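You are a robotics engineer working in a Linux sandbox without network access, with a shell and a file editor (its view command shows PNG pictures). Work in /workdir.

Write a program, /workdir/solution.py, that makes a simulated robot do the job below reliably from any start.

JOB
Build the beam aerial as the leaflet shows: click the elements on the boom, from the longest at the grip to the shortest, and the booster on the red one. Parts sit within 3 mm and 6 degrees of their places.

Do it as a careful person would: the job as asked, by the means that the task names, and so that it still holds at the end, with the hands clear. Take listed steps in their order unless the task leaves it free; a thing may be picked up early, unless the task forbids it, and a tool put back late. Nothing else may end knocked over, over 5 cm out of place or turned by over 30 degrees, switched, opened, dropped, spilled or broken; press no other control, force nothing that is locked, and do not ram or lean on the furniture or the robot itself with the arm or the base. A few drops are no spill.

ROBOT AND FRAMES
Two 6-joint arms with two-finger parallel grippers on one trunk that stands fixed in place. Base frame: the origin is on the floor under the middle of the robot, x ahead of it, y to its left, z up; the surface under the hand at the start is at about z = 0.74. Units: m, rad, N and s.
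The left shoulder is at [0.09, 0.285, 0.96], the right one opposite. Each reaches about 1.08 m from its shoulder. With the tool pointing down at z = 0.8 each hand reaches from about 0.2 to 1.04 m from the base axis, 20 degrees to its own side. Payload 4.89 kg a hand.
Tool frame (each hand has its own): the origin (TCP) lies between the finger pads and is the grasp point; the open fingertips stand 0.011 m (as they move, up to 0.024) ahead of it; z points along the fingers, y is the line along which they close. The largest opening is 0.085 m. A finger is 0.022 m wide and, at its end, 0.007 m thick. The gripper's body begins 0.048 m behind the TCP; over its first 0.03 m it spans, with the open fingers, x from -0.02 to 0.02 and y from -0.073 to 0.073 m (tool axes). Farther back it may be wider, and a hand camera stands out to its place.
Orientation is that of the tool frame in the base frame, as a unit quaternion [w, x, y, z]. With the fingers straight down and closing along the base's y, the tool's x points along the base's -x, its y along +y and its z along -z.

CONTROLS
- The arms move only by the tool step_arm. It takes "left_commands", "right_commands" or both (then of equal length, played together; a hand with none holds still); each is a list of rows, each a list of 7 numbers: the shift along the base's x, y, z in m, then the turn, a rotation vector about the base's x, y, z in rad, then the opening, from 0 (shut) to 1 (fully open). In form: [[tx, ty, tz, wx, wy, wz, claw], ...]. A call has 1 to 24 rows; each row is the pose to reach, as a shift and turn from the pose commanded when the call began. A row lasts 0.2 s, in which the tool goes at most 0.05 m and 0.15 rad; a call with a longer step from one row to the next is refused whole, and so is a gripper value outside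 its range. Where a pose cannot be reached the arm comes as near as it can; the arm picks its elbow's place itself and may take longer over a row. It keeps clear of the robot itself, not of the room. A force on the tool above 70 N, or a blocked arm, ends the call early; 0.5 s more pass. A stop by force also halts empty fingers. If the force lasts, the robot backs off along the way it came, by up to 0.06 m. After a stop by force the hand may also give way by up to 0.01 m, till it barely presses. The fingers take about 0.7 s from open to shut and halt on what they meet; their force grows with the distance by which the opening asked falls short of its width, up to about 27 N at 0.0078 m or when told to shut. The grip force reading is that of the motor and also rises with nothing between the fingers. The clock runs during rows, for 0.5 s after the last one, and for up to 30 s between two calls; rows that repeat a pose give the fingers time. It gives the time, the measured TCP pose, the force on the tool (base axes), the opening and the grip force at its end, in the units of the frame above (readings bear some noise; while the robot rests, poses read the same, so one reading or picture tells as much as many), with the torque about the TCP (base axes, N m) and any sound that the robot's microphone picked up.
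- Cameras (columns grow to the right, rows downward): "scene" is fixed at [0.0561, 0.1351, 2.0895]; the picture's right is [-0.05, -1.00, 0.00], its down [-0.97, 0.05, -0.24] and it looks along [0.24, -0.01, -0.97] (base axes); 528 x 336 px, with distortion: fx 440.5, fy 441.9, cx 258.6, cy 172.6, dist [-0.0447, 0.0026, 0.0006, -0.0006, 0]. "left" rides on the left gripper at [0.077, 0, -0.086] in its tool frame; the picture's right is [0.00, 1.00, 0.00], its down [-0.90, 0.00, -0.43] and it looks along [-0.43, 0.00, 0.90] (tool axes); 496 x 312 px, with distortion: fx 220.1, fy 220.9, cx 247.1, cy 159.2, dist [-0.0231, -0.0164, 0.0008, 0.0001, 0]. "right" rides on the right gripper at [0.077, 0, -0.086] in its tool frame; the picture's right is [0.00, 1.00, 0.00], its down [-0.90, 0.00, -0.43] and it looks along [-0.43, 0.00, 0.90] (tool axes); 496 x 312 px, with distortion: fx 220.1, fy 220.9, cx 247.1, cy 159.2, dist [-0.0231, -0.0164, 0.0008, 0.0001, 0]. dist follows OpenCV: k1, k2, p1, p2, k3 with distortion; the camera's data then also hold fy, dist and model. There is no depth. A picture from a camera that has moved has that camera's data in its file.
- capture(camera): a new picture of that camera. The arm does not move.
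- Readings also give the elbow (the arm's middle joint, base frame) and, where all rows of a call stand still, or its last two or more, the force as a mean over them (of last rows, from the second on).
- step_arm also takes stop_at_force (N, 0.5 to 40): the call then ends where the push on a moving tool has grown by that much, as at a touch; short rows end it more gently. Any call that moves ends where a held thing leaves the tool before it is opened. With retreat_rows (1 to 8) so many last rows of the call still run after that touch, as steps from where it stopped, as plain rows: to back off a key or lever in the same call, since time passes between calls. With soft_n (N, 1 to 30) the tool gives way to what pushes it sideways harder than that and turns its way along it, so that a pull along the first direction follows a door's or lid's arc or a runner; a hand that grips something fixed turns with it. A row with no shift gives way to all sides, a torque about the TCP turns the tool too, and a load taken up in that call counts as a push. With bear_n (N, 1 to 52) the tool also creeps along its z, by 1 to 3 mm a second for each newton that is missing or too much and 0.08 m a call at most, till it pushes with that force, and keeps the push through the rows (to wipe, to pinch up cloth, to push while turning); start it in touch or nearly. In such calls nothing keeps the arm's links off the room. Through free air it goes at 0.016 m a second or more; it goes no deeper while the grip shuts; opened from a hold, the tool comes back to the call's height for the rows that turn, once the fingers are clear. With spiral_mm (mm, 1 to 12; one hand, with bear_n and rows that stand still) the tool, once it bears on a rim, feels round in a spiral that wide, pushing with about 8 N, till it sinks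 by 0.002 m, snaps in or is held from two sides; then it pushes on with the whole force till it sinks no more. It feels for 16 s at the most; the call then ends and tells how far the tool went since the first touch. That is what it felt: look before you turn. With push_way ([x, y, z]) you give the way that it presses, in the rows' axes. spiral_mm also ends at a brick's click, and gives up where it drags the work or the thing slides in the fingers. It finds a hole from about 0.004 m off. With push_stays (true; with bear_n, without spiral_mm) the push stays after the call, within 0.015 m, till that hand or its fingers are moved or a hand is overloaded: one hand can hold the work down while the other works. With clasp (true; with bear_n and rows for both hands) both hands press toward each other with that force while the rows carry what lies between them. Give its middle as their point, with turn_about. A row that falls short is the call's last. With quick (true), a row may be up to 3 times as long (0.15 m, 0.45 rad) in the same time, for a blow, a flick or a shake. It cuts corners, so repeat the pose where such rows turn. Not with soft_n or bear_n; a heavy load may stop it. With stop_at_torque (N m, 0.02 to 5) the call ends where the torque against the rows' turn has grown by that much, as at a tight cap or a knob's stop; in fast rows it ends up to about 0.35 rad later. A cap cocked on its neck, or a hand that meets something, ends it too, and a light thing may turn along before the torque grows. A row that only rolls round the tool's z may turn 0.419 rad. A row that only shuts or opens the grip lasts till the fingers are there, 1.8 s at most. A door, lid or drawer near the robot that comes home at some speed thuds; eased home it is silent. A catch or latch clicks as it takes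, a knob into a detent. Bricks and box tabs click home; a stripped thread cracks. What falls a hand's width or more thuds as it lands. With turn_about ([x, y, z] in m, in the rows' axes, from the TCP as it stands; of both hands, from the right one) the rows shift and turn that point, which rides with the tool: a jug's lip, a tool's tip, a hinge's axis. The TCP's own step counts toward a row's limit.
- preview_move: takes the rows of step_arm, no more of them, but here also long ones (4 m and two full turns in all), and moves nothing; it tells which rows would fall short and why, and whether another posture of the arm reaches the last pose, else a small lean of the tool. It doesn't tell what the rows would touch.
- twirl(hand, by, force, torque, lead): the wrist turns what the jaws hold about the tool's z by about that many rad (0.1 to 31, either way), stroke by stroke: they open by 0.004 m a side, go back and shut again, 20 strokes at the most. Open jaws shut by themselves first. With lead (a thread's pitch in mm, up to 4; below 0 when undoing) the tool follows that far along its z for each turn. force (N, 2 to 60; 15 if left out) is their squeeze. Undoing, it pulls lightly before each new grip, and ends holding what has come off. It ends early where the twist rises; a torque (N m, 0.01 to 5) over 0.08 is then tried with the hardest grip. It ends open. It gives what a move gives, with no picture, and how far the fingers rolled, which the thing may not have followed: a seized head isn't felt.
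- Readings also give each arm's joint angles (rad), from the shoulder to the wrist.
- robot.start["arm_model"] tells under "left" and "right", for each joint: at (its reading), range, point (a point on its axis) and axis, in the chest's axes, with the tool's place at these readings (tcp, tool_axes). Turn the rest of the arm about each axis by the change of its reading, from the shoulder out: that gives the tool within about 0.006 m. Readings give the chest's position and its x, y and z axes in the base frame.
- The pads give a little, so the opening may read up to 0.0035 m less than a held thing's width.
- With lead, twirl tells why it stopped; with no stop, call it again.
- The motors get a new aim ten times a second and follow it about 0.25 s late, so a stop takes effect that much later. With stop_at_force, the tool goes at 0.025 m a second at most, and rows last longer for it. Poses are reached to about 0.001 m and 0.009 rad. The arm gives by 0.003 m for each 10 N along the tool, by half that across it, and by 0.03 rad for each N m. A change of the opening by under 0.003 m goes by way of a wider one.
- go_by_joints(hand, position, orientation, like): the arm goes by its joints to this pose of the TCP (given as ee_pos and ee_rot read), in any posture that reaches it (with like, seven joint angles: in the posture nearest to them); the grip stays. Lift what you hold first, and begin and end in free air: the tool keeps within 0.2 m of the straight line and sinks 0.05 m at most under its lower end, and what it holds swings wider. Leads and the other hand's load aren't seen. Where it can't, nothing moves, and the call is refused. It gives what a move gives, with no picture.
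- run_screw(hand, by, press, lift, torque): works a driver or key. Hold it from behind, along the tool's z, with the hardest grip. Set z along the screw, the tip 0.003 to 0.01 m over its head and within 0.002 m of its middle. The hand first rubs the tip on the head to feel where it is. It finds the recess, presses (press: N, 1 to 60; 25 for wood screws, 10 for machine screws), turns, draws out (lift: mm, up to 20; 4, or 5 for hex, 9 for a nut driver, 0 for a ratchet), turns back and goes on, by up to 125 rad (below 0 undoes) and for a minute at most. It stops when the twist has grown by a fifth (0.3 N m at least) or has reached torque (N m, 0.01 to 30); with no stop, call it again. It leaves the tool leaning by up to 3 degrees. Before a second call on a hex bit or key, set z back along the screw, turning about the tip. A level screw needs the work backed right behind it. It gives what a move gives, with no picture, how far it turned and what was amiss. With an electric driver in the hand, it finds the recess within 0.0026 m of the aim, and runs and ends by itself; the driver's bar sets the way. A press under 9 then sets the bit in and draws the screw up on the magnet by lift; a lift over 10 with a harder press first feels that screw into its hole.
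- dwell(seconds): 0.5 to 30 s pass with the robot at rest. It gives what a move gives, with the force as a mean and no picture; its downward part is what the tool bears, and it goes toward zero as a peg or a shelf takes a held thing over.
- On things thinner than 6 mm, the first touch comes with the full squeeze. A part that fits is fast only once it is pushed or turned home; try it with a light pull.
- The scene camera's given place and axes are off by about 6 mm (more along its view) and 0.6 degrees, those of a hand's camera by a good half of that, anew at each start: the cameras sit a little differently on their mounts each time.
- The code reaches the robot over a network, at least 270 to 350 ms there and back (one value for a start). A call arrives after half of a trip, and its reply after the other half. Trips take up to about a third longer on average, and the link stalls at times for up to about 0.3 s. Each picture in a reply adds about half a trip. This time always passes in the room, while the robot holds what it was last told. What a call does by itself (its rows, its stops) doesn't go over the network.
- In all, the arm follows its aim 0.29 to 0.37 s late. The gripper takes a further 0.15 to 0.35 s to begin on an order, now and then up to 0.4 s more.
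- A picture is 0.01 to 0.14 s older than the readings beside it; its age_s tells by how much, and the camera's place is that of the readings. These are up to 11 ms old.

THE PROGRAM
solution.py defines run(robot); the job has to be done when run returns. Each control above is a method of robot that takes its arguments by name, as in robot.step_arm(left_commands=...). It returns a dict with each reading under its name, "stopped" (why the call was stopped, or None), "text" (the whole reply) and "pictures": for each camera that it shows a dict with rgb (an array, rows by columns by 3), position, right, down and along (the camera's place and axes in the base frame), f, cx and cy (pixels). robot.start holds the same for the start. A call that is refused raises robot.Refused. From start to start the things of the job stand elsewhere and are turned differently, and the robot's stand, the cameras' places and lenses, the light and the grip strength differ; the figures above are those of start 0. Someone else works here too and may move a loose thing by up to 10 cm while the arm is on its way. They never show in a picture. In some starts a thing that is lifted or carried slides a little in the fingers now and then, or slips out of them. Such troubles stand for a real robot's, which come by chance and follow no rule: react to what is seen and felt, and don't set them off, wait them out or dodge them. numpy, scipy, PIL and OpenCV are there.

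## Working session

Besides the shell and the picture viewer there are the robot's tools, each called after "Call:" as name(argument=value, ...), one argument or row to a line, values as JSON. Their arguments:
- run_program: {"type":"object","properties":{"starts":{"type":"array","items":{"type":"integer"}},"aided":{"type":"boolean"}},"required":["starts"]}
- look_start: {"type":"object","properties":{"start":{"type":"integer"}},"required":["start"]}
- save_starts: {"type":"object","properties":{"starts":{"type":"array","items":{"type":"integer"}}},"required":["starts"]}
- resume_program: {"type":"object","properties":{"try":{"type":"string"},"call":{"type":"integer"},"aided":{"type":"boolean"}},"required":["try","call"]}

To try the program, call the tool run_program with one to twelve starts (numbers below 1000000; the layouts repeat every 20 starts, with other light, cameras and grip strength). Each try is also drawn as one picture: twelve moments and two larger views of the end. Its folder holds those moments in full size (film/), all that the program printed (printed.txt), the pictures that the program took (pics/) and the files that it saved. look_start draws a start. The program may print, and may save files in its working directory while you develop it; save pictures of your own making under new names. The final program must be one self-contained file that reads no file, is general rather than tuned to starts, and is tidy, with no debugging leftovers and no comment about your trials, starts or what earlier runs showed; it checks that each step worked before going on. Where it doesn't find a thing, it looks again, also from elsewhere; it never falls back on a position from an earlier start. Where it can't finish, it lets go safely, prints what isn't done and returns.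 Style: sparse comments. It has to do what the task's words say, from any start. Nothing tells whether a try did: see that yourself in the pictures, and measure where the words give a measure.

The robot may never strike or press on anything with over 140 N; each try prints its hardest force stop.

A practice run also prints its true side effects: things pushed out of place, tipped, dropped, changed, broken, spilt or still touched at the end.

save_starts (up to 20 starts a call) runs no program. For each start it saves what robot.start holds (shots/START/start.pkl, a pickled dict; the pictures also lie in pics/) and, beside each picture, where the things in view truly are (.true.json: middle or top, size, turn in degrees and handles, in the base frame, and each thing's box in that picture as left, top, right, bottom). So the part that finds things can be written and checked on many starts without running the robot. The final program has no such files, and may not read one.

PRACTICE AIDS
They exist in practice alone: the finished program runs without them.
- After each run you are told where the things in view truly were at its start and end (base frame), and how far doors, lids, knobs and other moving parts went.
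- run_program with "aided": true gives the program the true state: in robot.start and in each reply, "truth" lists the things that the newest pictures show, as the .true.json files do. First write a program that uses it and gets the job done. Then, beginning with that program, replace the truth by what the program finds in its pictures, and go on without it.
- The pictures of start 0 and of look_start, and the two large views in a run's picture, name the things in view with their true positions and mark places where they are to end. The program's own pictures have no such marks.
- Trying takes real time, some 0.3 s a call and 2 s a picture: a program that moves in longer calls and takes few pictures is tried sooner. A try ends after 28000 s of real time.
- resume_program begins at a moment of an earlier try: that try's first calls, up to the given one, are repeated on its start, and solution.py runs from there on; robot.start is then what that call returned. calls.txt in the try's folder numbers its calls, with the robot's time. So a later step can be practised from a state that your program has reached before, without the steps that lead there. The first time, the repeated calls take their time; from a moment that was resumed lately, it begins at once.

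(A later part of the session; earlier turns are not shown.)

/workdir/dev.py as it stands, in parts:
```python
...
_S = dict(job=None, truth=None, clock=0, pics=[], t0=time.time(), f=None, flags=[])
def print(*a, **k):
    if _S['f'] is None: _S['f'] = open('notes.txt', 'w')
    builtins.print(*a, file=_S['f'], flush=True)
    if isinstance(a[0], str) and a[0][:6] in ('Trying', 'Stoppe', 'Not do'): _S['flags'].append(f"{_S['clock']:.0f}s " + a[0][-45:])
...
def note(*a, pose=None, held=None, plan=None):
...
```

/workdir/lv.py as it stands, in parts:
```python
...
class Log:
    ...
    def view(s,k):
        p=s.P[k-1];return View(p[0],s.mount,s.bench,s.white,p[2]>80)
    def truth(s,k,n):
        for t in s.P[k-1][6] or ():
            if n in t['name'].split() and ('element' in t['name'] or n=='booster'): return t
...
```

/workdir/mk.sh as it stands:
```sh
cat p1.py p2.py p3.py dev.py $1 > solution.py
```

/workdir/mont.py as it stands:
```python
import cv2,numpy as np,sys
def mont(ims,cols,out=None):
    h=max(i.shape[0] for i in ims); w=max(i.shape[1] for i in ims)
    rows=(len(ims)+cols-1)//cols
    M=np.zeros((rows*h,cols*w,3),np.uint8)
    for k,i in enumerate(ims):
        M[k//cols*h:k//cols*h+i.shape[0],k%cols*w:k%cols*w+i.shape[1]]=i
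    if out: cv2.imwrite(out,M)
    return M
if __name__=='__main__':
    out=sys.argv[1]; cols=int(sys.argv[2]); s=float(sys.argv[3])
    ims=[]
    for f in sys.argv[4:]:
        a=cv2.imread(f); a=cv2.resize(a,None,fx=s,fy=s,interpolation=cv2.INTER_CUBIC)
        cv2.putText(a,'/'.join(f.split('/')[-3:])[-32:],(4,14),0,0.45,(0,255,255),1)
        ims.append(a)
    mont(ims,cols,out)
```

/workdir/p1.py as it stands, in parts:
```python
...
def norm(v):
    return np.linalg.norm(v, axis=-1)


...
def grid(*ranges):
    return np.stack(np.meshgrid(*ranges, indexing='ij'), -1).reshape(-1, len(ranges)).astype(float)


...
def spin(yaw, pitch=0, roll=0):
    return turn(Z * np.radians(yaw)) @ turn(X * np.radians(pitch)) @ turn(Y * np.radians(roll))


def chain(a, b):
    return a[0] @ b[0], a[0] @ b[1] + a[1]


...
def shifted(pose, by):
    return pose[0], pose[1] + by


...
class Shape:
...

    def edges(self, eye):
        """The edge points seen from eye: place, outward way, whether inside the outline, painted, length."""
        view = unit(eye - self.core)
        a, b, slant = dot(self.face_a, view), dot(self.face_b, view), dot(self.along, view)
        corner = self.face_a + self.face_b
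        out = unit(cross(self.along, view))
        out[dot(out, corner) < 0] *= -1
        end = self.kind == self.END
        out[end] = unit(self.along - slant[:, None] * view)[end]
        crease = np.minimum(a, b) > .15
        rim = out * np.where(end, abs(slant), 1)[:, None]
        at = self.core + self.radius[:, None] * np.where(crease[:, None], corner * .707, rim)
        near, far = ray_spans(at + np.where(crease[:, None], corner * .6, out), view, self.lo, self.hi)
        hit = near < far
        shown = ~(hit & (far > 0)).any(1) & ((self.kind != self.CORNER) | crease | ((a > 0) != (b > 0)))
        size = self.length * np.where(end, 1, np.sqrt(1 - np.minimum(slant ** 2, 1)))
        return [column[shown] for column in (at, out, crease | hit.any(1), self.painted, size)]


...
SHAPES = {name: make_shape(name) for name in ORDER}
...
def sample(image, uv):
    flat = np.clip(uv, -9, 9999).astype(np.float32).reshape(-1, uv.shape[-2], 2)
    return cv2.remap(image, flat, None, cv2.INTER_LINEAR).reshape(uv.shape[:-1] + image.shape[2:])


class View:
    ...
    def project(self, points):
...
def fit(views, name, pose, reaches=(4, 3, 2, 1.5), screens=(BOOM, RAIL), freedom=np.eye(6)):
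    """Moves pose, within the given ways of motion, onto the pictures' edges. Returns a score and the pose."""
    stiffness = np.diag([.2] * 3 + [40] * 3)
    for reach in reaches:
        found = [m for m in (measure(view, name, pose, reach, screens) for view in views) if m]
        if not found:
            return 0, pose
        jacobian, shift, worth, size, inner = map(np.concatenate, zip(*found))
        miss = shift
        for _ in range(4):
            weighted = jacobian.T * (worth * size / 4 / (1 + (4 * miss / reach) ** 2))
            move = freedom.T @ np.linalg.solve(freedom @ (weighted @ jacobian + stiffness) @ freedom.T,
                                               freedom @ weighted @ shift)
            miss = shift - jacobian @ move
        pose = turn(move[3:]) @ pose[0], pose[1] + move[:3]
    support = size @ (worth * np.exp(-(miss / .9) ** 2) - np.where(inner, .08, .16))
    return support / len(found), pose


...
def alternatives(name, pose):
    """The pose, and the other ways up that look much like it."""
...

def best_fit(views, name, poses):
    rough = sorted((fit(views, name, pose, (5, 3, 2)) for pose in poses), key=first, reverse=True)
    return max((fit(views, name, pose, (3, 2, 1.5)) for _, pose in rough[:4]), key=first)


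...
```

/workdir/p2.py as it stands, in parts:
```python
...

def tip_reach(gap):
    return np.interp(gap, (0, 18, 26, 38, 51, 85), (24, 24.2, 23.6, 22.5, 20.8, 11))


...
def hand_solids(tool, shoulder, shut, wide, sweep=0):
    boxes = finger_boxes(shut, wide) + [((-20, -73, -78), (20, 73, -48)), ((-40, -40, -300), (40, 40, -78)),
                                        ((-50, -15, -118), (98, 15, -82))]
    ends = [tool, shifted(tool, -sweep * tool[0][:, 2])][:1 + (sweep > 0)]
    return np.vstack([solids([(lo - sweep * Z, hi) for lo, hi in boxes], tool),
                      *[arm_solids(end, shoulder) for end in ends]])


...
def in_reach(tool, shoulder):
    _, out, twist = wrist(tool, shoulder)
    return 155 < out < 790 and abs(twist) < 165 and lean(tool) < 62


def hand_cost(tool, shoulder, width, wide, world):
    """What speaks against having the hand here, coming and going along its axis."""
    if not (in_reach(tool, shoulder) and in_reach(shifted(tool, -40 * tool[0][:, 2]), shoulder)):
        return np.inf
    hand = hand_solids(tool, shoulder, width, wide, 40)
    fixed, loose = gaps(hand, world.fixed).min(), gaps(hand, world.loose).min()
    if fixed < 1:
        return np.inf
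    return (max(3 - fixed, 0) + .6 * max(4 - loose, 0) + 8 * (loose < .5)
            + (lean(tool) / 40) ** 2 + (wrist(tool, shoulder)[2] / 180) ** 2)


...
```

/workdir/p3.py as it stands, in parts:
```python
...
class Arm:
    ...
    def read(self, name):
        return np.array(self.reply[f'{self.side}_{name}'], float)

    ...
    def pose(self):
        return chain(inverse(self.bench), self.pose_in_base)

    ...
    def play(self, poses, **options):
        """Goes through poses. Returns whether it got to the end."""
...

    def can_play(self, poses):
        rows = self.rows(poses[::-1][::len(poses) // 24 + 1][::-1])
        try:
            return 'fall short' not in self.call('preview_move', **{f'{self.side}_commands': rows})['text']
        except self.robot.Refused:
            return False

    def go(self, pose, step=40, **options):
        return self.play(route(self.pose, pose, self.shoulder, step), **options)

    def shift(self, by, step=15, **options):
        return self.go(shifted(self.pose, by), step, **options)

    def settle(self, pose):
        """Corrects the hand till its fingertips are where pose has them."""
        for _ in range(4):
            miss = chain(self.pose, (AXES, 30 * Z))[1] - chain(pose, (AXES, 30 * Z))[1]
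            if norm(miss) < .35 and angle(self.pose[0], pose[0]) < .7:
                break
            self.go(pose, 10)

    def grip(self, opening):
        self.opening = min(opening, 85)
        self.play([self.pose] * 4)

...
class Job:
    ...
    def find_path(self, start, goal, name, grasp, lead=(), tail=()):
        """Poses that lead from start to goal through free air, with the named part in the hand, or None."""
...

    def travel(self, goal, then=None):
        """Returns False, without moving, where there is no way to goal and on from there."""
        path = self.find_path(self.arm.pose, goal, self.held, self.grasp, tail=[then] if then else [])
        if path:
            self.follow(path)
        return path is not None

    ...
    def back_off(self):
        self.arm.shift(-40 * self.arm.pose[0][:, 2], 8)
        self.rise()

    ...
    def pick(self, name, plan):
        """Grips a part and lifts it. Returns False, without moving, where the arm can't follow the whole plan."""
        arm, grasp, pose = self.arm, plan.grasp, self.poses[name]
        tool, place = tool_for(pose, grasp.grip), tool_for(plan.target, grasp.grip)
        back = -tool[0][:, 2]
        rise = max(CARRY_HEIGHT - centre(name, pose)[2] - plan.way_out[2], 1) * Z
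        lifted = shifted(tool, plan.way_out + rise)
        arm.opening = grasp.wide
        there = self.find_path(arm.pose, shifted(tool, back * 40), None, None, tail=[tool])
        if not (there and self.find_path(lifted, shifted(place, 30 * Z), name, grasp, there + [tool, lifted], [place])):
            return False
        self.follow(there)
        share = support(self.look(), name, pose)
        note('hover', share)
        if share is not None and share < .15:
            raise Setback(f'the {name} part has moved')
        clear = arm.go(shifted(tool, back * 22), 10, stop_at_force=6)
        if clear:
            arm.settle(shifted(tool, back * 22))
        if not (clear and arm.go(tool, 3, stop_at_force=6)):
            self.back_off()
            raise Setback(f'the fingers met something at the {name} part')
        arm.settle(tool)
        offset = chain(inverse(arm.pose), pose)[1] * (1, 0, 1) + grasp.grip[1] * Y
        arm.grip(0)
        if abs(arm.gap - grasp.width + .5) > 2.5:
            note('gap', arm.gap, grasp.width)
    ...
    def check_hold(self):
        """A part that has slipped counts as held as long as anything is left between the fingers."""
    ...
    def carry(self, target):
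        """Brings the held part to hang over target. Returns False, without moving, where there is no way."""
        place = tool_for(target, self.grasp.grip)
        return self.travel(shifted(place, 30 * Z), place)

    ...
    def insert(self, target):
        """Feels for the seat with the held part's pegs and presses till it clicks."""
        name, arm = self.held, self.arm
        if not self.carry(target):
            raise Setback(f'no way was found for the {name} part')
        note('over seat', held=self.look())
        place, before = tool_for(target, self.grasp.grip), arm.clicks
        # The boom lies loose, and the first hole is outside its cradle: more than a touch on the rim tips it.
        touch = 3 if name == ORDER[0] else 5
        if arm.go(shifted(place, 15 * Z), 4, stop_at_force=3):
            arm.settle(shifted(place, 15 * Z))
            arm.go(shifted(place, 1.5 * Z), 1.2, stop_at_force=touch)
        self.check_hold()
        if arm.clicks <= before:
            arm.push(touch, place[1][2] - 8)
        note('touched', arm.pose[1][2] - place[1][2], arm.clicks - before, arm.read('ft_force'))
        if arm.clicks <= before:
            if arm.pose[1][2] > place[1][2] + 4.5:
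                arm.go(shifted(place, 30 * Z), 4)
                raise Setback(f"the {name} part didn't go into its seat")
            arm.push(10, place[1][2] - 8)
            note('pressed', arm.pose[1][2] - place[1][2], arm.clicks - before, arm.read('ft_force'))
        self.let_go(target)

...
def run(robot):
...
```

View /workdir/v/b65.png

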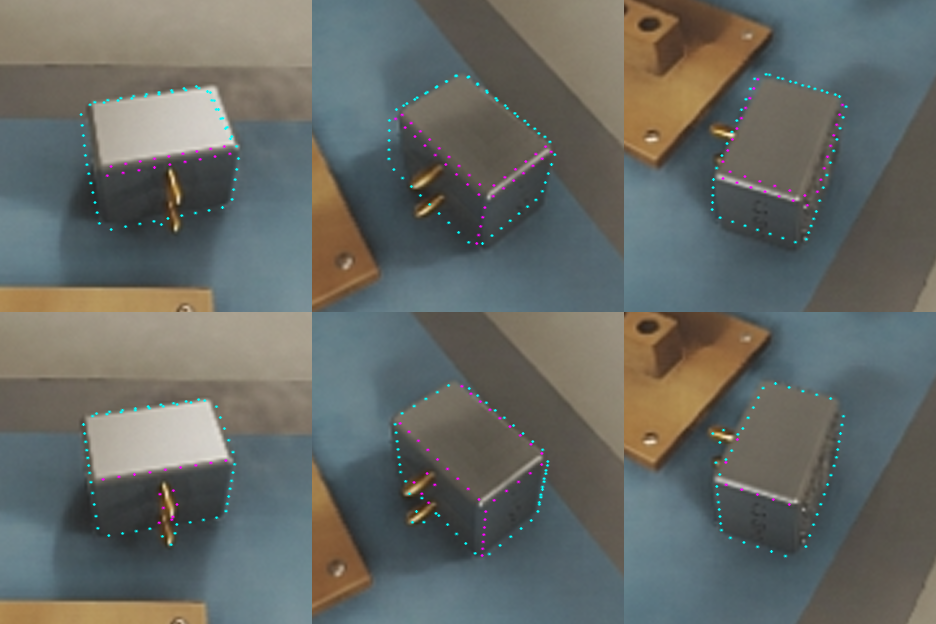

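```bash
cd /workdir && cat > t3.py <<'E'
from lv import *
import glob,re,sys
def lowest(name,pose):
    s=SHAPES[name]; return (((s.lo+s.hi)/2)@pose[0][2]-((s.hi-s.lo)/2)@abs(pose[0][2])).min()+pose[1][2]
def events(run,name):
    for l in open(f'runs/{run}/notes.txt'):
        m=re.match(r'\[\d+s p(\d+)\] inspect '+name+r' (\d+) \[.*?\] \[(.*?)\] \[(.*?)\]',l)
        if m: yield int(m[1]),int(m[2]),(spin(*map(float,m[4].split())),np.array(list(map(float,m[3].split()))))
def job(run):
    L=Log(run)
    for k,sc,g in events(run,'booster'):
        V=[L.view(i) for i in (k-2,k-1,k)];t=L.truth(k,'booster')
        if not t: continue
        R=[]
        for a in alternatives('booster',g):
            s,p=fit(V,'booster',a,(5,3,2)); s,p=fit(V,'booster',p,(3,2,1.5))
            W=chain(L.bench,p);e=norm(W[1]+W[0]@(0,0,7.5)-np.array(t['centre'])*1000)
            R.append((e<3.5 and abs(np.degrees(np.arccos(p[0][2,2]))-t['tilt'])<15,s,lowest('booster',p)))
        print(run[-7:],t['tilt'],'OK',[f'{s:.0f}({l:.0f})' for o,s,l in R if o][:1],'bad',[f'{s:.0f}({l:.0f})' for o,s,l in sorted(R,key=lambda r:-r[1]) if not o][:2],flush=True)
if __name__=='__main__':
    from multiprocessing import Pool
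    Pool(2).map(job,[r[5:] for r in sorted(glob.glob('runs/01[569]*'))],1)
E
python3 t3.py 2>&1 | tr -d "[]'"
```

```text
start41 0 OK 83(7) bad 53(12), 53(12)
start49 0 OK 110(6) bad 91(13), 91(13)
start52 0 OK 92(1) bad 67(7), 67(7)
start53 0 OK 80(0) bad 51(7), 51(7)
start55 0 OK 90(0) bad 67(7), 67(7)
start56 0 OK 86(0) bad 56(7), 56(7)
start58 26 OK 86(-1) bad 68(-1), 68(-1)
start60 0 OK 80(0) bad 45(7), 45(7)
start71 0 OK 86(1) bad 60(7), 60(7)
start42 0 OK 106(0) bad 75(7), 75(7)
start58 26 OK 80(-0) bad 66(-1), 66(-1)
start59 0 OK 92(1) bad 79(8), 79(8)
start62 0 OK 98(0) bad 70(7), 70(7)
start63 0 OK 78(0) bad 44(6), 44(6)
start65 90 OK 46(-1) bad 44(-7), 40(-2)
start67 0 OK 89(-0) bad 59(7), 59(7)
start65 90 OK 66(58) bad 56(52), 50(58)
start70 0 OK 81(1) bad 52(7), 52(7)
start74 90 OK 56(-1) bad 48(-6), 45(-1)
start77 0 OK 81(0) bad 60(7), 60(7)
start79 0 OK 90(-0) bad 72(7), 72(7)
start80 0 OK 93(1) bad 64(7), 64(7)
multiprocessing.pool.RemoteTraceback: 
"""
Traceback (most recent call last):
  File "/workdir/t3.py", line 11, in job
    for k,sc,g in events(run,booster):
                  ~~~~~~^^^^^^^^^^^^^^^
  File "/workdir/t3.py", line 6, in events
    for l in open(fruns/{run}/notes.txt):
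             ~~~~^^^^^^^^^^^^^^^^^^^^^^^^^
FileNotFoundError: Errno 2 No such file or directory: runs/015_start44/notes.txt
"""

The above exception was the direct cause of the following exception:

Traceback (most recent call last):
  File "/workdir/t3.py", line 22, in <module>
    Pool(2).map(job,r5: for r in sorted(glob.glob(runs/01569*)),1)
    ~~~~~~~~~~~^^^^^^^^^^^^^^^^^^^^^^^^^^^^^^^^^^^^^^^^^^^^^^^^^^^^^^^^^^^
FileNotFoundError: Errno 2 No such file or directory: runs/015_start44/notes.txt
```

```bash
cd /workdir && cp p1.py p1_v19.py && python3 - <<'E'
s=open('p1.py').read()
def rep(a,b):
    global s
    assert s.count(a)==1,(s.count(a),a)
    s=s.replace(a,b)
rep('''    def edges(self, eye):''','''    def lowest(self, pose):
        up = pose[0][2]
        return pose[1][2] + np.minimum(self.lo * up, self.hi * up).sum(1).min()

    def edges(self, eye):''')
rep('''    support = size @ (worth * np.exp(-(miss / .9) ** 2) - np.where(inner, .08, .16))
    return support / len(found), pose
''','''    matched = size @ (worth * np.exp(-(miss / .9) ** 2) - np.where(inner, .08, .16))
    sunk = max(-2.5 - SHAPES[name].lowest(pose), 0)
    return matched / len(found) - 3 * sunk, pose
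''')
rep('''def best_fit(views, name, poses):
    rough = sorted((fit(views, name, pose, (5, 3, 2)) for pose in poses), key=first, reverse=True)
    return max((fit(views, name, pose, (3, 2, 1.5)) for _, pose in rough[:4]), key=first)
''','''def brass(view, pose):
    """How much redder the booster's pins are than what lies beside them, from 0 to 1."""
    points = grid((-4.5, 0, 4.5), (-7, 7), (-3, -5, -7))[:, [1, 0, 2]] @ pose[0].T + pose[1]
    rgb = sample(view.rgb, view.project(points))
    left, pin, right = ((rgb[:, 0] - rgb[:, 2]) / (rgb.sum(1) + 1)).reshape(3, -1)
    return np.clip((pin - np.maximum(left, right)) * 5, 0, 1).mean()


def best_fit(views, name, poses):
    def merit(found):
        return found[0] + (40 * np.mean([brass(view, found[1]) for view in views]) if name == 'booster' else 0)

    rough = sorted((fit(views, name, pose, (5, 3, 2)) for pose in poses), key=merit, reverse=True)
    return max((fit(views, name, pose, (3, 2, 1.5)) for _, pose in rough[:4]), key=merit)
''')
open('p1.py','w').write(s)
s=open('t3.py').read()
rep(",s,lowest('booster',p)))",",s,40*np.mean([brass(v,p) for v in V])))")
rep("runs/01[569]*","runs/01[69]*")
rep("key=lambda r:-r[1])","key=lambda r:-r[1]-r[2])")
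open('t3.py','w').write(s)
E
sh mk.sh; python3 t3.py 2>&1 | tr -d "[]'"
```

```text
start41 0 OK 83(0) bad 53(0), 53(0)
start49 0 OK 110(0) bad 91(0), 91(0)
start52 0 OK 92(0) bad 67(0), 67(0)
start53 0 OK 80(0) bad 51(0), 51(0)
start56 0 OK 86(0) bad 56(0), 56(0)
start55 0 OK 90(0) bad 67(0), 67(0)
start58 26 OK 86(0) bad 68(0), 68(0)
start60 0 OK 80(0) bad 45(0), 45(0)
start71 0 OK 86(0) bad 60(0), 60(0)
start42 0 OK 106(0) bad 75(0), 75(0)
start58 26 OK 80(0) bad 66(0), 66(0)
start59 0 OK 92(0) bad 79(0), 79(0)
start62 0 OK 98(0) bad 70(0), 70(0)
start63 0 OK 78(0) bad 44(0), 44(0)
start65 90 OK 46(33) bad 40(0), 30(0)
start67 0 OK 89(0) bad 59(0), 59(0)
start65 90 OK 66(19) bad 56(0), 50(0)
start70 0 OK 81(0) bad 52(0), 52(0)
start74 90 OK 56(29) bad 45(0), 45(0)
start77 0 OK 81(0) bad 60(0), 60(0)
start79 0 OK 90(0) bad 72(0), 72(0)
start80 0 OK 93(0) bad 64(0), 64(0)
```

```bash
cd /workdir && python3 - <<'E'
from lv import *
L=Log('019_start65')
ims=[cv2.resize(L.view(k).picture['rgb'][::-1,::-1,::-1],None,fx=1.3,fy=1.3,interpolation=cv2.INTER_CUBIC) for k in (17,24,25,34)]
cv2.imwrite('v/l65.png',np.vstack([np.hstack(ims[:2]),np.hstack(ims[2:])]))
E
ls runs/019_start65/film
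```

```text
00_0s.png
01_22s.png
02_90s.png
03_114s.png
04_149s.png
05_215s.png
06_271s.png
07_378s.png
08_472s.png
09_587s.png
10_805s.png
11_886s.png
```

View /workdir/v/l65.png

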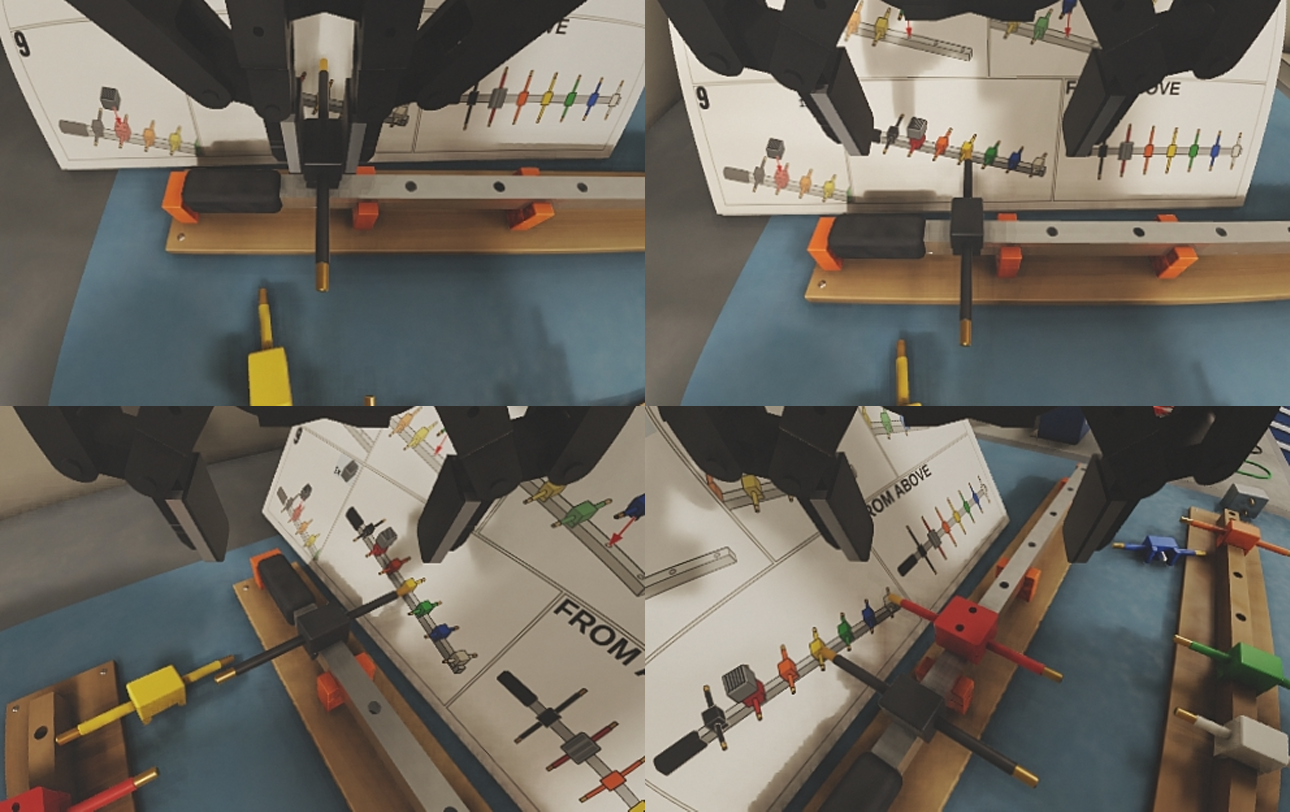

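```bash
cd /workdir && awk '{t=$0; if (match(t,/4[0-3][0-9]\.[0-9]* s|4[0-3][0-9] s/)) print substr(t,1,170)}' runs/019_start62/calls.txt | head -30; head -3 runs/019_start62/calls.txt | cut -c1-200
```

```text
245 401.5 s step_arm
246 404.6 s step_arm
247 405.0 s capture
248 407.1 s step_arm
249 408.5 s step_arm
250 409.9 s step_arm
251 411.2 s step_arm
252 413.2 s step_arm
253 415.8 s preview_move
254 419.3 s step_arm
255 423.3 s step_arm
256 424.7 s step_arm
257 426.1 s step_arm
258 428.5 s step_arm
259 429.9 s step_arm
260 432.1 s step_arm
261 432.8 s preview_move
262 437.5 s step_arm
263 437.9 s capture
264 438.4 s preview_move
1 2.8 s step_arm
2 5.4 s step_arm
3 5.7 s capture
```

```bash
cd /workdir && python3 - <<'E'
s=open('p2.py').read()
def rep(a,b):
    global s
    assert s.count(a)==1,(s.count(a),a)
    s=s.replace(a,b)
rep('''def tip_reach(gap):''','''def backed(tool, by=40):
    return shifted(tool, -by * tool[0][:, 2])


def tip_reach(gap):''')
rep("[tool, shifted(tool, -sweep * tool[0][:, 2])]","[tool, backed(tool, sweep)]")
rep("in_reach(shifted(tool, -40 * tool[0][:, 2]), shoulder)","in_reach(backed(tool), shoulder)")
open('p2.py','w').write(s)
s=open('p3.py').read()
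rep('''    def travel(self, goal, then=None):
        """Returns False, without moving, where there is no way to goal and on from there."""
        path = self.find_path(self.arm.pose, goal, self.held, self.grasp, tail=[then] if then else [])
''','''    def travel(self, goal, *onward):
        """Returns False, without moving, where there is no way to goal and on from there."""
        path = self.find_path(self.arm.pose, goal, self.held, self.grasp, tail=onward)
''')
rep("self.arm.shift(-40 * self.arm.pose[0][:, 2], 8)","self.arm.go(backed(self.arm.pose), 8)")
rep("        back = -tool[0][:, 2]\n","")
rep('''        there = self.find_path(arm.pose, shifted(tool, back * 40), None, None, tail=[tool])
        if not (there and self.find_path(lifted, shifted(place, 30 * Z), name, grasp, there + [tool, lifted], [place])):
''','''        there = self.find_path(arm.pose, backed(tool), None, None, tail=[tool])
        if not (there and self.find_path(lifted, shifted(place, 30 * Z), name, grasp,
                                         lead=there + [tool, lifted], tail=[place, backed(place)])):
''')
rep("arm.go(shifted(tool, back * 22), 10","arm.go(backed(tool, 22), 10")
rep("arm.settle(shifted(tool, back * 22))","arm.settle(backed(tool, 22))")
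rep("self.travel(shifted(place, 30 * Z), place)","self.travel(shifted(place, 30 * Z), place, backed(place))")
rep("place[1][2] + 4.5:","place[1][2] + 5.5:")
rep('''    def can_play(self, poses):
        rows = self.rows(poses[::-1][::len(poses) // 24 + 1][::-1])
''','''    def can_play(self, poses):
        rows = self.rows(poses[:-3][::len(poses) // 21 + 1] + poses[-3:])
''')
open('p3.py','w').write(s)
E
cat > drop.py <<'E'

import random
_follow = Job.follow
_D = dict(n=0)
def _f(s, path):
    if 'r' not in _D: _D['r'] = random.Random(int(s.arm.robot.start['pictures']['left']['rgb'].sum()))
    r = _D['r']
    if s.held and _D['n'] < 3 and r.random() < .33:
        _D['n'] += 1; k = r.randint(1, len(path)); s.arm.play(path[:k])
        _S['flags'].append(f"{_S['clock']:.0f}s DROP {s.held} {s.arm.pose[1].round()}"); note('DROP', s.held, s.arm.pose[1].round())
        s.arm.grip(s.grasp.width + 5); s.arm.grip(0)
        s.arm.reply['stopped'] = 'the held thing left the tool'
        return s.check_hold()
    _follow(s, path)
Job.follow = _f
E
sed -i 's/\[:700\]/[:900]/' dev.py; sh mk.sh drop.py; python3 -c "import solution"
```

```text
(no output)
```

Call:
run_program(
  starts=[81,83,84,85,86,88,89,91,92,93],
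  aided=true,
)

```text
start 81: the program ran to its end; ended at 928 s after 600 calls; force stops 0; side effects: none; picture: runs/020_start81/film.png
truly, at the start (base frame, m): black element middle [0.38, 0.058, 0.764], turned -90.0 degrees; red element middle [0.38, 0.214, 0.766], turned -90.0 degrees; orange element middle [0.331, -0.028, 0.753], turned -165.0 degrees; yellow element middle [0.456, 0.305, 0.753], turned 28.0 degrees; green element middle [0.455, 0.098, 0.753], turned -90.0 degrees; blue element middle [0.453, 0.02, 0.753], turned 83.0 degrees; white element middle [0.315, 0.134, 0.753], turned 116.0 degrees; signal booster middle [0.361, -0.125, 0.763], turned -166.0 degrees; aerial boom middle [0.54, 0.113, 0.771], turned -90.0 degrees; leaflet middle [0.785, 0.05, 0.873], turned -97.0 degrees; green plug middle [0.504, -0.3, 0.746], turned -90.0 degrees; green plug middle [0.504, -0.352, 0.746], turned -90.0 degrees; green lead middle [0.38, -0.326, 0.743]
truly, at the end (base frame, m): black element middle [0.539, 0.235, 0.782], turned -89.0 degrees; red element middle [0.54, 0.185, 0.784], turned -90.0 degrees; orange element middle [0.54, 0.133, 0.782], turned -90.0 degrees; yellow element middle [0.54, 0.081, 0.782], turned 90.0 degrees; green element middle [0.54, 0.029, 0.782], turned -90.0 degrees; blue element middle [0.54, -0.023, 0.782], turned 90.0 degrees; white element middle [0.54, -0.075, 0.782], turned -91.0 degrees; signal booster middle [0.54, 0.185, 0.807], turned 90.0 degrees; aerial boom middle [0.54, 0.113, 0.771], turned -90.0 degrees; leaflet middle [0.785, 0.05, 0.873], turned -97.0 degrees; black plug middle [0.502, -0.464, 0.746], turned -90.0 degrees; black plug middle [0.502, -0.412, 0.746], turned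 -90.0 degrees; green plug middle [0.504, -0.352, 0.746], turned -90.0 degrees; black lead middle [0.38, -0.438, 0.743]; green plug middle [0.504, -0.3, 0.746], turned -90.0 degrees; green lead middle [0.38, -0.326, 0.743]
real 1337 seated 8 clicks 8 | 352s DROP yellow [ -1. -31.  96.]; 360s Trying again: the yellow part slipped.; 501s DROP green [-21. -67.  98.]; 510s Trying again: the green part slipped.; 571s over seat green ERR [ 1. -1. -0.] -4; 724s DROP white [-99. -95. 100.]; 732s Trying again: the white part slipped.; 763s seat white 8

start 83: the program ran to its end; ended at 827 s after 537 calls; force stops 0; side effects: none; picture: runs/020_start83/film.png
truly, at the start (base frame, m): black element middle [0.48, 0.158, 0.764], turned -90.0 degrees; red element middle [0.48, 0.314, 0.766], turned -90.0 degrees; orange element middle [0.524, 0.02, 0.753], turned 3.0 degrees; yellow element middle [0.569, 0.366, 0.753], turned 5.0 degrees; green element middle [0.48, 0.21, 0.764], turned -90.0 degrees; blue element middle [0.417, 0.111, 0.753], turned 66.0 degrees; white element middle [0.48, 0.262, 0.764], turned -90.0 degrees; signal booster middle [0.413, 0.0, 0.757], turned -78.0 degrees; aerial boom middle [0.64, 0.213, 0.771], turned -90.0 degrees; leaflet middle [0.837, 0.23, 0.873], turned -90.0 degrees; green lead middle [0.48, -0.226, 0.743]; green plug middle [0.604, -0.2, 0.746], turned -90.0 degrees
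truly, at the end (base frame, m): black element middle [0.64, 0.335, 0.782], turned -90.0 degrees; red element middle [0.64, 0.285, 0.784], turned -92.0 degrees; orange element middle [0.64, 0.233, 0.782], turned 90.0 degrees; yellow element middle [0.64, 0.181, 0.782], turned -90.0 degrees; green element middle [0.64, 0.129, 0.782], turned -90.0 degrees; blue element middle [0.64, 0.077, 0.782], turned 90.0 degrees; white element middle [0.64, 0.025, 0.782], turned -90.0 degrees; signal booster middle [0.64, 0.285, 0.807], turned -90.0 degrees; aerial boom middle [0.64, 0.213, 0.771], turned -90.0 degrees; leaflet middle [0.837, 0.23, 0.873], turned -90.0 degrees; black lead middle [0.48, -0.338, 0.743]; black plug middle [0.602, -0.364, 0.746], turned -90.0 degrees; black plug middle [0.602, -0.312, 0.746], turned -90.0 degrees; green plug middle [0.604, -0.252, 0.746], turned -90.0 degrees; green lead middle [0.48, -0.226, 0.743]
real 1139 seated 8 clicks 8 | 195s DROP red [-1. 72. 95.]; 203s Trying again: the red part slipped.; 253s press red; 471s DROP green [-27. -70. 100.]; 479s Trying again: the green part slipped.

start 84: the program ran to its end; ended at 1023 s after 686 calls; force stops 0; side effects: none; picture: runs/020_start84/film.png
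truly, at the start (base frame, m): black element middle [0.28, 0.054, 0.753], turned 93.0 degrees; red element middle [0.33, 0.214, 0.766], turned -90.0 degrees; orange element middle [0.385, -0.071, 0.753], turned -167.0 degrees; yellow element middle [0.3, 0.337, 0.749], turned -39.0 degrees; green element middle [0.422, 0.101, 0.753], turned -125.0 degrees; blue element middle [0.33, 0.006, 0.764], turned -90.0 degrees; white element middle [0.33, 0.162, 0.764], turned -90.0 degrees; signal booster middle [0.342, -0.154, 0.757], turned 93.0 degrees; leaflet middle [0.63, 0.118, 0.873], turned -91.0 degrees; green plug middle [0.454, -0.3, 0.746], turned -90.0 degrees; aerial boom middle [0.49, 0.113, 0.771], turned -90.0 degrees; green plug middle [0.454, -0.352, 0.746], turned -90.0 degrees
truly, at the end (base frame, m): black element middle [0.49, 0.235, 0.782], turned 90.0 degrees; red element middle [0.49, 0.185, 0.784], turned -90.0 degrees; orange element middle [0.49, 0.133, 0.782], turned 91.0 degrees; yellow element middle [0.49, 0.081, 0.782], turned -90.0 degrees; green element middle [0.49, 0.029, 0.782], turned -90.0 degrees; blue element middle [0.49, -0.023, 0.782], turned -90.0 degrees; white element middle [0.49, -0.075, 0.782], turned -90.0 degrees; signal booster middle [0.49, 0.185, 0.807], turned 90.0 degrees; aerial boom middle [0.49, 0.113, 0.771], turned -90.0 degrees; leaflet middle [0.634, 0.117, 0.873], turned -90.0 degrees; black plug middle [0.452, -0.464, 0.746], turned -90.0 degrees; black plug middle [0.452, -0.412, 0.746], turned -90.0 degrees; wiring chart middle [0.779, -0.49, 0.903], turned -90.0 degrees; green plug middle [0.454, -0.352, 0.746], turned -90.0 degrees; green plug middle [0.454, -0.3, 0.746], turned -90.0 degrees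; black lead middle [0.33, -0.438, 0.743]
real 1400 seated 8 clicks 8 | 109s DROP black [-133.   14.  102.]; 116s Trying again: the black part slipped.; 129s gone green; 180s DROP black [-60.  56.  98.]; 187s Trying again: the black part slipped.; 368s inspect orange ERR [-11.  81.   4.] -88; 374s Trying again: the orange part has moved.; 431s DROP orange [ -68. -250.  106.]; 439s Trying again: the orange part slipped.; 545s aside yellow 3; 672s aside green 9

start 85: the program ran to its end; ended at 1141 s after 717 calls; force stops 0; side effects: none; picture: runs/020_start85/film.png
truly, at the start (base frame, m): black element middle [0.434, 0.122, 0.753], turned -92.0 degrees; red element middle [0.48, 0.264, 0.766], turned -90.0 degrees; orange element middle [0.48, 0.004, 0.764], turned -90.0 degrees; yellow element middle [0.54, 0.312, 0.753], turned -78.0 degrees; green element middle [0.48, 0.16, 0.764], turned -90.0 degrees; blue element middle [0.54, 0.039, 0.749], turned 112.0 degrees; white element middle [0.48, 0.212, 0.764], turned -90.0 degrees; signal booster middle [0.457, -0.111, 0.754], turned 95.0 degrees; aerial boom middle [0.64, 0.163, 0.771], turned -90.0 degrees; green plug middle [0.604, -0.25, 0.746], turned -90.0 degrees; green lead middle [0.48, -0.276, 0.743]; green plug middle [0.604, -0.302, 0.746], turned -90.0 degrees; leaflet middle [0.774, 0.274, 0.873], turned -88.0 degrees; black plug middle [0.602, -0.362, 0.746], turned -90.0 degrees
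truly, at the end (base frame, m): black element middle [0.64, 0.285, 0.782], turned -90.0 degrees; red element middle [0.64, 0.235, 0.784], turned 89.0 degrees; orange element middle [0.64, 0.183, 0.782], turned -90.0 degrees; yellow element middle [0.64, 0.131, 0.782], turned -90.0 degrees; green element middle [0.64, 0.079, 0.782], turned -90.0 degrees; blue element middle [0.64, 0.027, 0.782], turned -90.0 degrees; white element middle [0.64, -0.025, 0.782], turned -90.0 degrees; signal booster middle [0.64, 0.235, 0.807], turned 89.0 degrees; leaflet middle [0.779, 0.273, 0.873], turned -88.0 degrees; aerial boom middle [0.64, 0.163, 0.771], turned -90.0 degrees; black lead middle [0.48, -0.388, 0.743]; black plug middle [0.602, -0.414, 0.746], turned -90.0 degrees; black plug middle [0.602, -0.362, 0.746], turned -90.0 degrees; green plug middle [0.604, -0.302, 0.746], turned -90.0 degrees; green lead middle [0.48, -0.276, 0.743]; green plug middle [0.604, -0.25, 0.746], turned -90.0 degrees
real 1496 seated 8 clicks 8 | 216s DROP red [-96.  91.  99.]; 225s Trying again: the red part slipped.; 256s seat red 6; 293s over seat red ERR [ 0. -1.  2.] -4; 310s  again: the red part didn't go into its seat.; 310s put away red 1; 314s DROP red [-35.  82. 114.]; 356s aside red 4; 451s DROP red [-6. 87. 95.]; 459s Trying again: the red part slipped.

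start 86: the program ran to its end; ended at 1151 s after 759 calls; force stops 0; side effects: none; picture: runs/020_start86/film.png
truly, at the start (base frame, m): black element middle [0.231, 0.054, 0.753], turned 12.0 degrees; red element middle [0.422, 0.217, 0.755], turned 16.0 degrees; orange element middle [0.394, -0.021, 0.753], turned 53.0 degrees; yellow element middle [0.287, 0.34, 0.749], turned 115.0 degrees; green element middle [0.379, 0.076, 0.753], turned 95.0 degrees; blue element middle [0.283, 0.038, 0.753], turned 5.0 degrees; white element middle [0.273, 0.164, 0.753], turned 106.0 degrees; signal booster middle [0.264, -0.077, 0.757], turned 19.0 degrees; aerial boom middle [0.49, 0.113, 0.771], turned -90.0 degrees; leaflet middle [0.722, 0.143, 0.873], turned -97.0 degrees; green plug middle [0.454, -0.3, 0.746], turned -90.0 degrees; green plug middle [0.454, -0.352, 0.746], turned -90.0 degrees
truly, at the end (base frame, m): black element middle [0.49, 0.235, 0.782], turned -89.0 degrees; red element middle [0.49, 0.185, 0.784], turned 90.0 degrees; orange element middle [0.49, 0.133, 0.782], turned 90.0 degrees; yellow element middle [0.49, 0.081, 0.782], turned 91.0 degrees; green element middle [0.49, 0.029, 0.782], turned 90.0 degrees; blue element middle [0.49, -0.023, 0.782], turned 90.0 degrees; white element middle [0.49, -0.075, 0.782], turned 90.0 degrees; signal booster middle [0.49, 0.185, 0.807], turned 89.0 degrees; aerial boom middle [0.49, 0.113, 0.771], turned -90.0 degrees; leaflet middle [0.722, 0.143, 0.873], turned -97.0 degrees; black plug middle [0.452, -0.464, 0.746], turned -90.0 degrees; black plug middle [0.452, -0.412, 0.746], turned -90.0 degrees; wiring chart middle [0.779, -0.49, 0.903], turned -90.0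 degrees; green plug middle [0.454, -0.352, 0.746], turned -90.0 degrees; green plug middle [0.454, -0.3, 0.746], turned -90.0 degrees; black lead middle [0.33, -0.438, 0.743]
real 1582 seated 8 clicks 8 | 99s Trying again: the black part has moved.; 272s DROP red [ 9. 73. 99.]; 280s Trying again: the red part slipped.; 352s press red; 462s aside yellow 3; 859s DROP booster [-129.  -77.  106.]; 868s Trying again: the booster part slipped.; 924s aside booster 0; 966s DROP booster [ -92. -122.   87.]; 974s Trying again: the booster part slipped.

start 88: the program ran to its end; ended at 1099 s after 700 calls; force stops 0; side effects: none; picture: runs/020_start88/film.png
truly, at the start (base frame, m): black element middle [0.43, 0.058, 0.764], turned -90.0 degrees; red element middle [0.489, 0.228, 0.755], turned -84.0 degrees; orange element middle [0.387, -0.009, 0.756], turned 171.0 degrees; yellow element middle [0.357, 0.27, 0.753], turned -89.0 degrees; green element middle [0.48, 0.106, 0.753], turned -81.0 degrees; blue element middle [0.43, 0.007, 0.764], turned -95.0 degrees; white element middle [0.356, 0.166, 0.753], turned 41.0 degrees; signal booster middle [0.343, -0.132, 0.757], turned 56.0 degrees; leaflet middle [0.763, 0.025, 0.873], turned -99.0 degrees; aerial boom middle [0.59, 0.113, 0.771], turned -90.0 degrees; green plug middle [0.554, -0.3, 0.746], turned -90.0 degrees; green plug middle [0.554, -0.352, 0.746], turned -90.0 degrees; green lead middle [0.43, -0.326, 0.743]; black plug middle [0.552, -0.412, 0.746], turned -90.0 degrees
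truly, at the end (base frame, m): black element middle [0.59, 0.235, 0.782], turned -90.0 degrees; red element middle [0.59, 0.185, 0.784], turned -90.0 degrees; orange element middle [0.59, 0.133, 0.782], turned -90.0 degrees; yellow element middle [0.59, 0.081, 0.782], turned -90.0 degrees; green element middle [0.59, 0.029, 0.782], turned -90.0 degrees; blue element middle [0.59, -0.023, 0.782], turned -89.0 degrees; white element middle [0.59, -0.075, 0.782], turned 90.0 degrees; signal booster middle [0.59, 0.185, 0.807], turned 90.0 degrees; aerial boom middle [0.59, 0.113, 0.771], turned -90.0 degrees; leaflet middle [0.763, 0.025, 0.873], turned -99.0 degrees; black plug middle [0.552, -0.464, 0.746], turned -90.0 degrees; black plug middle [0.552, -0.412, 0.746], turned -90.0 degrees; black lead middle [0.43, -0.438, 0.743]; green plug middle [0.554, -0.352, 0.746], turned -90.0 degrees; green lead middle [0.43, -0.326, 0.743]; green plug middle [0.554, -0.3, 0.746], turned -90.0 degrees
real 1503 seated 8 clicks 8 | 182s over seat red ERR [-1. -1.  6.] -3; 255s aside blue 2; 284s DROP blue [-155. -102.  104.]; 292s Trying again: the blue part slipped.; 332s DROP orange [-52. -27.  95.]; 340s Trying again: the orange part slipped.; 374s gone green; 409s DROP orange [-13.  14. 101.]; 417s Trying again: the orange part slipped.; 450s aside orange 3; 738s aside blue 9; 738s aside blue 5; 801s inspect blue ERR [ 0.  0. -0.] 4; 801s seat blue 6; 831s gripped blue ERR [ 0.  0. -0.] 5; 846s over seat blue ERR [-1. -1.  0.] -8; 920s press blue

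start 89: the program crashed; ended at 2214 s after 1227 calls; force stops 0; side effects: none; picture: runs/020_start89/film.png
truly, at the start (base frame, m): black element middle [0.38, 0.158, 0.764], turned -90.0 degrees; red element middle [0.334, 0.317, 0.755], turned 91.0 degrees; orange element middle [0.456, 0.057, 0.753], turned 73.0 degrees; yellow element middle [0.319, 0.414, 0.753], turned 33.0 degrees; green element middle [0.38, 0.21, 0.764], turned -90.0 degrees; blue element middle [0.292, 0.091, 0.753], turned -66.0 degrees; white element middle [0.324, 0.258, 0.753], turned 104.0 degrees; signal booster middle [0.408, -0.007, 0.763], turned 18.0 degrees; aerial boom middle [0.54, 0.213, 0.771], turned -90.0 degrees; green plug middle [0.504, -0.2, 0.746], turned -90.0 degrees; leaflet middle [0.718, 0.304, 0.873], turned -85.0 degrees; green plug middle [0.504, -0.252, 0.746], turned -90.0 degrees; green lead middle [0.38, -0.226, 0.743]; black plug middle [0.502, -0.312, 0.746], turned -90.0 degrees
truly, at the end (base frame, m): black element middle [0.437, 0.192, 0.758], turned 92.0 degrees; red element middle [0.334, 0.317, 0.755], turned 91.0 degrees; orange element middle [0.456, 0.057, 0.753], turned 73.0 degrees; yellow element middle [0.319, 0.414, 0.753], turned 33.0 degrees; green element middle [0.38, 0.21, 0.764], turned -88.0 degrees; blue element middle [0.292, 0.091, 0.753], turned -66.0 degrees; white element middle [0.324, 0.258, 0.753], turned 104.0 degrees; signal booster middle [0.408, -0.007, 0.763], turned 18.0 degrees; aerial boom middle [0.54, 0.213, 0.771], turned -90.0 degrees; leaflet middle [0.718, 0.304, 0.873], turned -85.0 degrees; black plug middle [0.502, -0.364, 0.746], turned -90.0 degrees; black plug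 middle [0.502, -0.312, 0.746], turned -90.0 degrees; black lead middle [0.38, -0.338, 0.743]; wiring chart middle [0.829, -0.39, 0.903], turned -90.0 degrees; green plug middle [0.504, -0.252, 0.746], turned -90.0 degrees; green plug middle [0.504, -0.2, 0.746], turned -90.0 degrees
real 2924 seated 0 clicks 0 | 111s DROP black [-115.   -4.  100.]; 120s Trying again: the black part slipped.; 226s inspect black ERR [220. -17.  14.] 4; 368s inspect black ERR [95. 24. 15.] -123; 513s inspect black ERR [221.  11.  16.] -39; 661s inspect black ERR [223.  -8.   5.] -20; 661s Trying again: the black part wasn't found.; 785s inspect black ERR [95. 35. 21.] -41; 931s inspect black ERR [219.   2.   3.] -149; 1078s inspect black ERR [223.   2.   7.] -91; 1226s inspect black ERR [216.   5.  17.] -25; 1226s Trying again: the black part wasn't found.; 1291s inspect black ERR [-177.   24.   -5.] -161; 1389s inspect black ERR [216.   8.   9.] -124; 1535s inspect black ERR [220.   7.  14.] -5; 1675s inspect black ERR [218.  11.   7.] -151; 1819s inspect black ERR [220.   1.   9.] 5; 1819s Trying again: the black part wasn't found.; 1943s inspect black ERR [220.   1.  10.] 3; 2090s inspect black ERR [223.   2.   
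too long

start 91: the program ran to its end; ended at 964 s after 594 calls; force stops 0; side effects: none; picture: runs/020_start91/film.png
truly, at the start (base frame, m): black element middle [0.43, 0.058, 0.764], turned -90.0 degrees; red element middle [0.43, 0.214, 0.766], turned -90.0 degrees; orange element middle [0.43, -0.046, 0.764], turned -90.0 degrees; yellow element middle [0.386, 0.306, 0.753], turned 144.0 degrees; green element middle [0.473, 0.091, 0.755], turned 147.0 degrees; blue element middle [0.478, -0.005, 0.753], turned -89.0 degrees; white element middle [0.364, 0.175, 0.753], turned 90.0 degrees; signal booster middle [0.496, -0.109, 0.757], turned 170.0 degrees; leaflet middle [0.794, 0.212, 0.873], turned -103.0 degrees; green plug middle [0.554, -0.3, 0.746], turned -90.0 degrees; aerial boom middle [0.59, 0.113, 0.771], turned -90.0 degrees; green plug middle [0.554, -0.352, 0.746], turned -90.0 degrees; green lead middle [0.43, -0.326, 0.743]; black plug middle [0.552, -0.412, 0.746], turned -90.0 degrees
truly, at the end (base frame, m): black element middle [0.59, 0.235, 0.782], turned -90.0 degrees; red element middle [0.59, 0.185, 0.784], turned -90.0 degrees; orange element middle [0.59, 0.133, 0.782], turned -90.0 degrees; yellow element middle [0.59, 0.081, 0.782], turned 90.0 degrees; green element middle [0.59, 0.029, 0.782], turned -90.0 degrees; blue element middle [0.59, -0.023, 0.782], turned -90.0 degrees; white element middle [0.59, -0.075, 0.782], turned 90.0 degrees; signal booster middle [0.59, 0.185, 0.807], turned 91.0 degrees; aerial boom middle [0.59, 0.113, 0.771], turned -90.0 degrees; leaflet middle [0.794, 0.212, 0.873], turned -103.0 degrees; black plug middle [0.552, -0.464, 0.746], turned -90.0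 degrees; black plug middle [0.552, -0.412, 0.746], turned -90.0 degrees; black lead middle [0.43, -0.438, 0.743]; green plug middle [0.554, -0.352, 0.746], turned -90.0 degrees; green lead middle [0.43, -0.326, 0.743]; green plug middle [0.554, -0.3, 0.746], turned -90.0 degrees
real 1310 seated 8 clicks 8 | 116s over seat black ERR [0. 0. 3.] -1; 315s aside yellow 3; 345s DROP yellow [-98. 182.  72.]; 354s Trying again: the yellow part slipped.; 387s aside yellow 3; 521s seat green 6; 550s DROP green [-79. -62. 101.]; 559s Trying again: the green part slipped.; 589s aside green 5

start 92: the program crashed; ended at 2201 s after 1424 calls; force stops 0; side effects: none; picture: runs/020_start92/film.png
truly, at the start (base frame, m): black element middle [0.38, 0.058, 0.764], turned -90.0 degrees; red element middle [0.446, 0.264, 0.752], turned -133.0 degrees; orange element middle [0.3, -0.008, 0.753], turned 49.0 degrees; yellow element middle [0.302, 0.31, 0.753], turned 30.0 degrees; green element middle [0.311, 0.103, 0.753], turned -91.0 degrees; blue element middle [0.427, 0.022, 0.752], turned -18.0 degrees; white element middle [0.38, 0.162, 0.764], turned -90.0 degrees; signal booster middle [0.381, -0.146, 0.757], turned 119.0 degrees; aerial boom middle [0.54, 0.113, 0.771], turned -90.0 degrees; leaflet middle [0.76, 0.113, 0.873], turned -86.0 degrees; green plug middle [0.504, -0.3, 0.746], turned -90.0 degrees
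truly, at the end (base frame, m): black element middle [0.538, 0.214, 0.788], turned -48.0 degrees; red element middle [0.446, 0.264, 0.752], turned -133.0 degrees; orange element middle [0.3, -0.008, 0.753], turned 49.0 degrees; yellow element middle [0.302, 0.31, 0.753], turned 30.0 degrees; green element middle [0.311, 0.103, 0.753], turned -91.0 degrees; blue element middle [0.428, 0.022, 0.752], turned -18.0 degrees; white element middle [0.38, 0.162, 0.764], turned -90.0 degrees; signal booster middle [0.381, -0.146, 0.757], turned 119.0 degrees; aerial boom middle [0.54, 0.113, 0.771], turned -90.0 degrees; black plug middle [0.502, -0.464, 0.746], turned -90.0 degrees; black plug middle [0.502, -0.412, 0.746], turned -90.0 degrees; green plug middle [0.504, -0.352, 0.746], turned -90.0 degrees; black lead middle [0.38, -0.438, 0.743]; green plug middle [0.504, -0.3, 0.746], turned -90.0 degrees; green lead middle [0.38, -0.326, 0.743]; wiring chart middle [0.829, -0.49, 0.903], turned -90.0 degrees
real 3079 seated 0 clicks 0 | 114s DROP black [ -1. 124.  97.]; 122s Trying again: the black part slipped.; 171s inspect black ERR [-279.   15.  -38.] -58; 548s Trying again: the black part wasn't found.; 952s Trying again: the black part wasn't found.; 1358s Trying again: the black part wasn't found.; 1763s Trying again: the black part wasn't found.; 1827s inspect black ERR [ 1. 21. -8.] -88
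too long

start 93: the program ran to its end; ended at 1635 s after 1014 calls; force stops 0; side effects: none; picture: runs/020_start93/film.png
truly, at the start (base frame, m): black element middle [0.415, 0.077, 0.753], turned 3.0 degrees; red element middle [0.33, 0.214, 0.766], turned -90.0 degrees; orange element middle [0.33, -0.046, 0.764], turned -90.0 degrees; yellow element middle [0.299, 0.347, 0.753], turned 110.0 degrees; green element middle [0.265, 0.122, 0.753], turned -98.0 degrees; blue element middle [0.33, 0.006, 0.764], turned -90.0 degrees; white element middle [0.33, 0.162, 0.764], turned -90.0 degrees; signal booster middle [0.428, -0.072, 0.757], turned 119.0 degrees; leaflet middle [0.714, 0.185, 0.873], turned -86.0 degrees; aerial boom middle [0.49, 0.113, 0.771], turned -90.0 degrees; green plug middle [0.454, -0.3, 0.746], turned -90.0 degrees
truly, at the end (base frame, m): black element middle [0.489, 0.235, 0.782], turned -90.0 degrees; red element middle [0.49, 0.185, 0.784], turned -90.0 degrees; orange element middle [0.49, 0.133, 0.782], turned -90.0 degrees; yellow element middle [0.49, 0.081, 0.782], turned 91.0 degrees; green element middle [0.49, 0.029, 0.782], turned -90.0 degrees; blue element middle [0.49, -0.023, 0.782], turned -90.0 degrees; white element middle [0.49, -0.075, 0.782], turned -90.0 degrees; signal booster middle [0.49, 0.185, 0.807], turned 90.0 degrees; aerial boom middle [0.49, 0.113, 0.771], turned -90.0 degrees; leaflet middle [0.714, 0.185, 0.873], turned -86.0 degrees; black plug middle [0.452, -0.464, 0.746], turned -90.0 degrees; black plug middle [0.452, -0.412, 0.746], turned -90.0 degrees; wiring chart middle [0.779, -0.49, 0.903], turned -90.0 degrees; green plug middle [0.454, -0.352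, 0.746], turned -90.0 degrees; green plug middle [0.454, -0.3, 0.746], turned -90.0 degrees; black lead middle [0.33, -0.438, 0.743]
real 2054 seated 8 clicks 8 | 83s inspect black ERR [-0.  1. -0.] 5; 120s DROP black [ -6. 106.  94.]; 129s Trying again: the black part slipped.; 489s DROP black [-37. 102. 104.]; 498s Trying again: the black part slipped.; 794s over seat black ERR [ 0. -1.  3.] -1; 968s DROP orange [-136. -130.  105.]; 977s Trying again: the orange part slipped.; 1050s aside blue 2; 1253s over seat yellow ERR [0. 0. 3.] -2; 1539s inspect booster ERR [ 0.  1. -0.] 4
```

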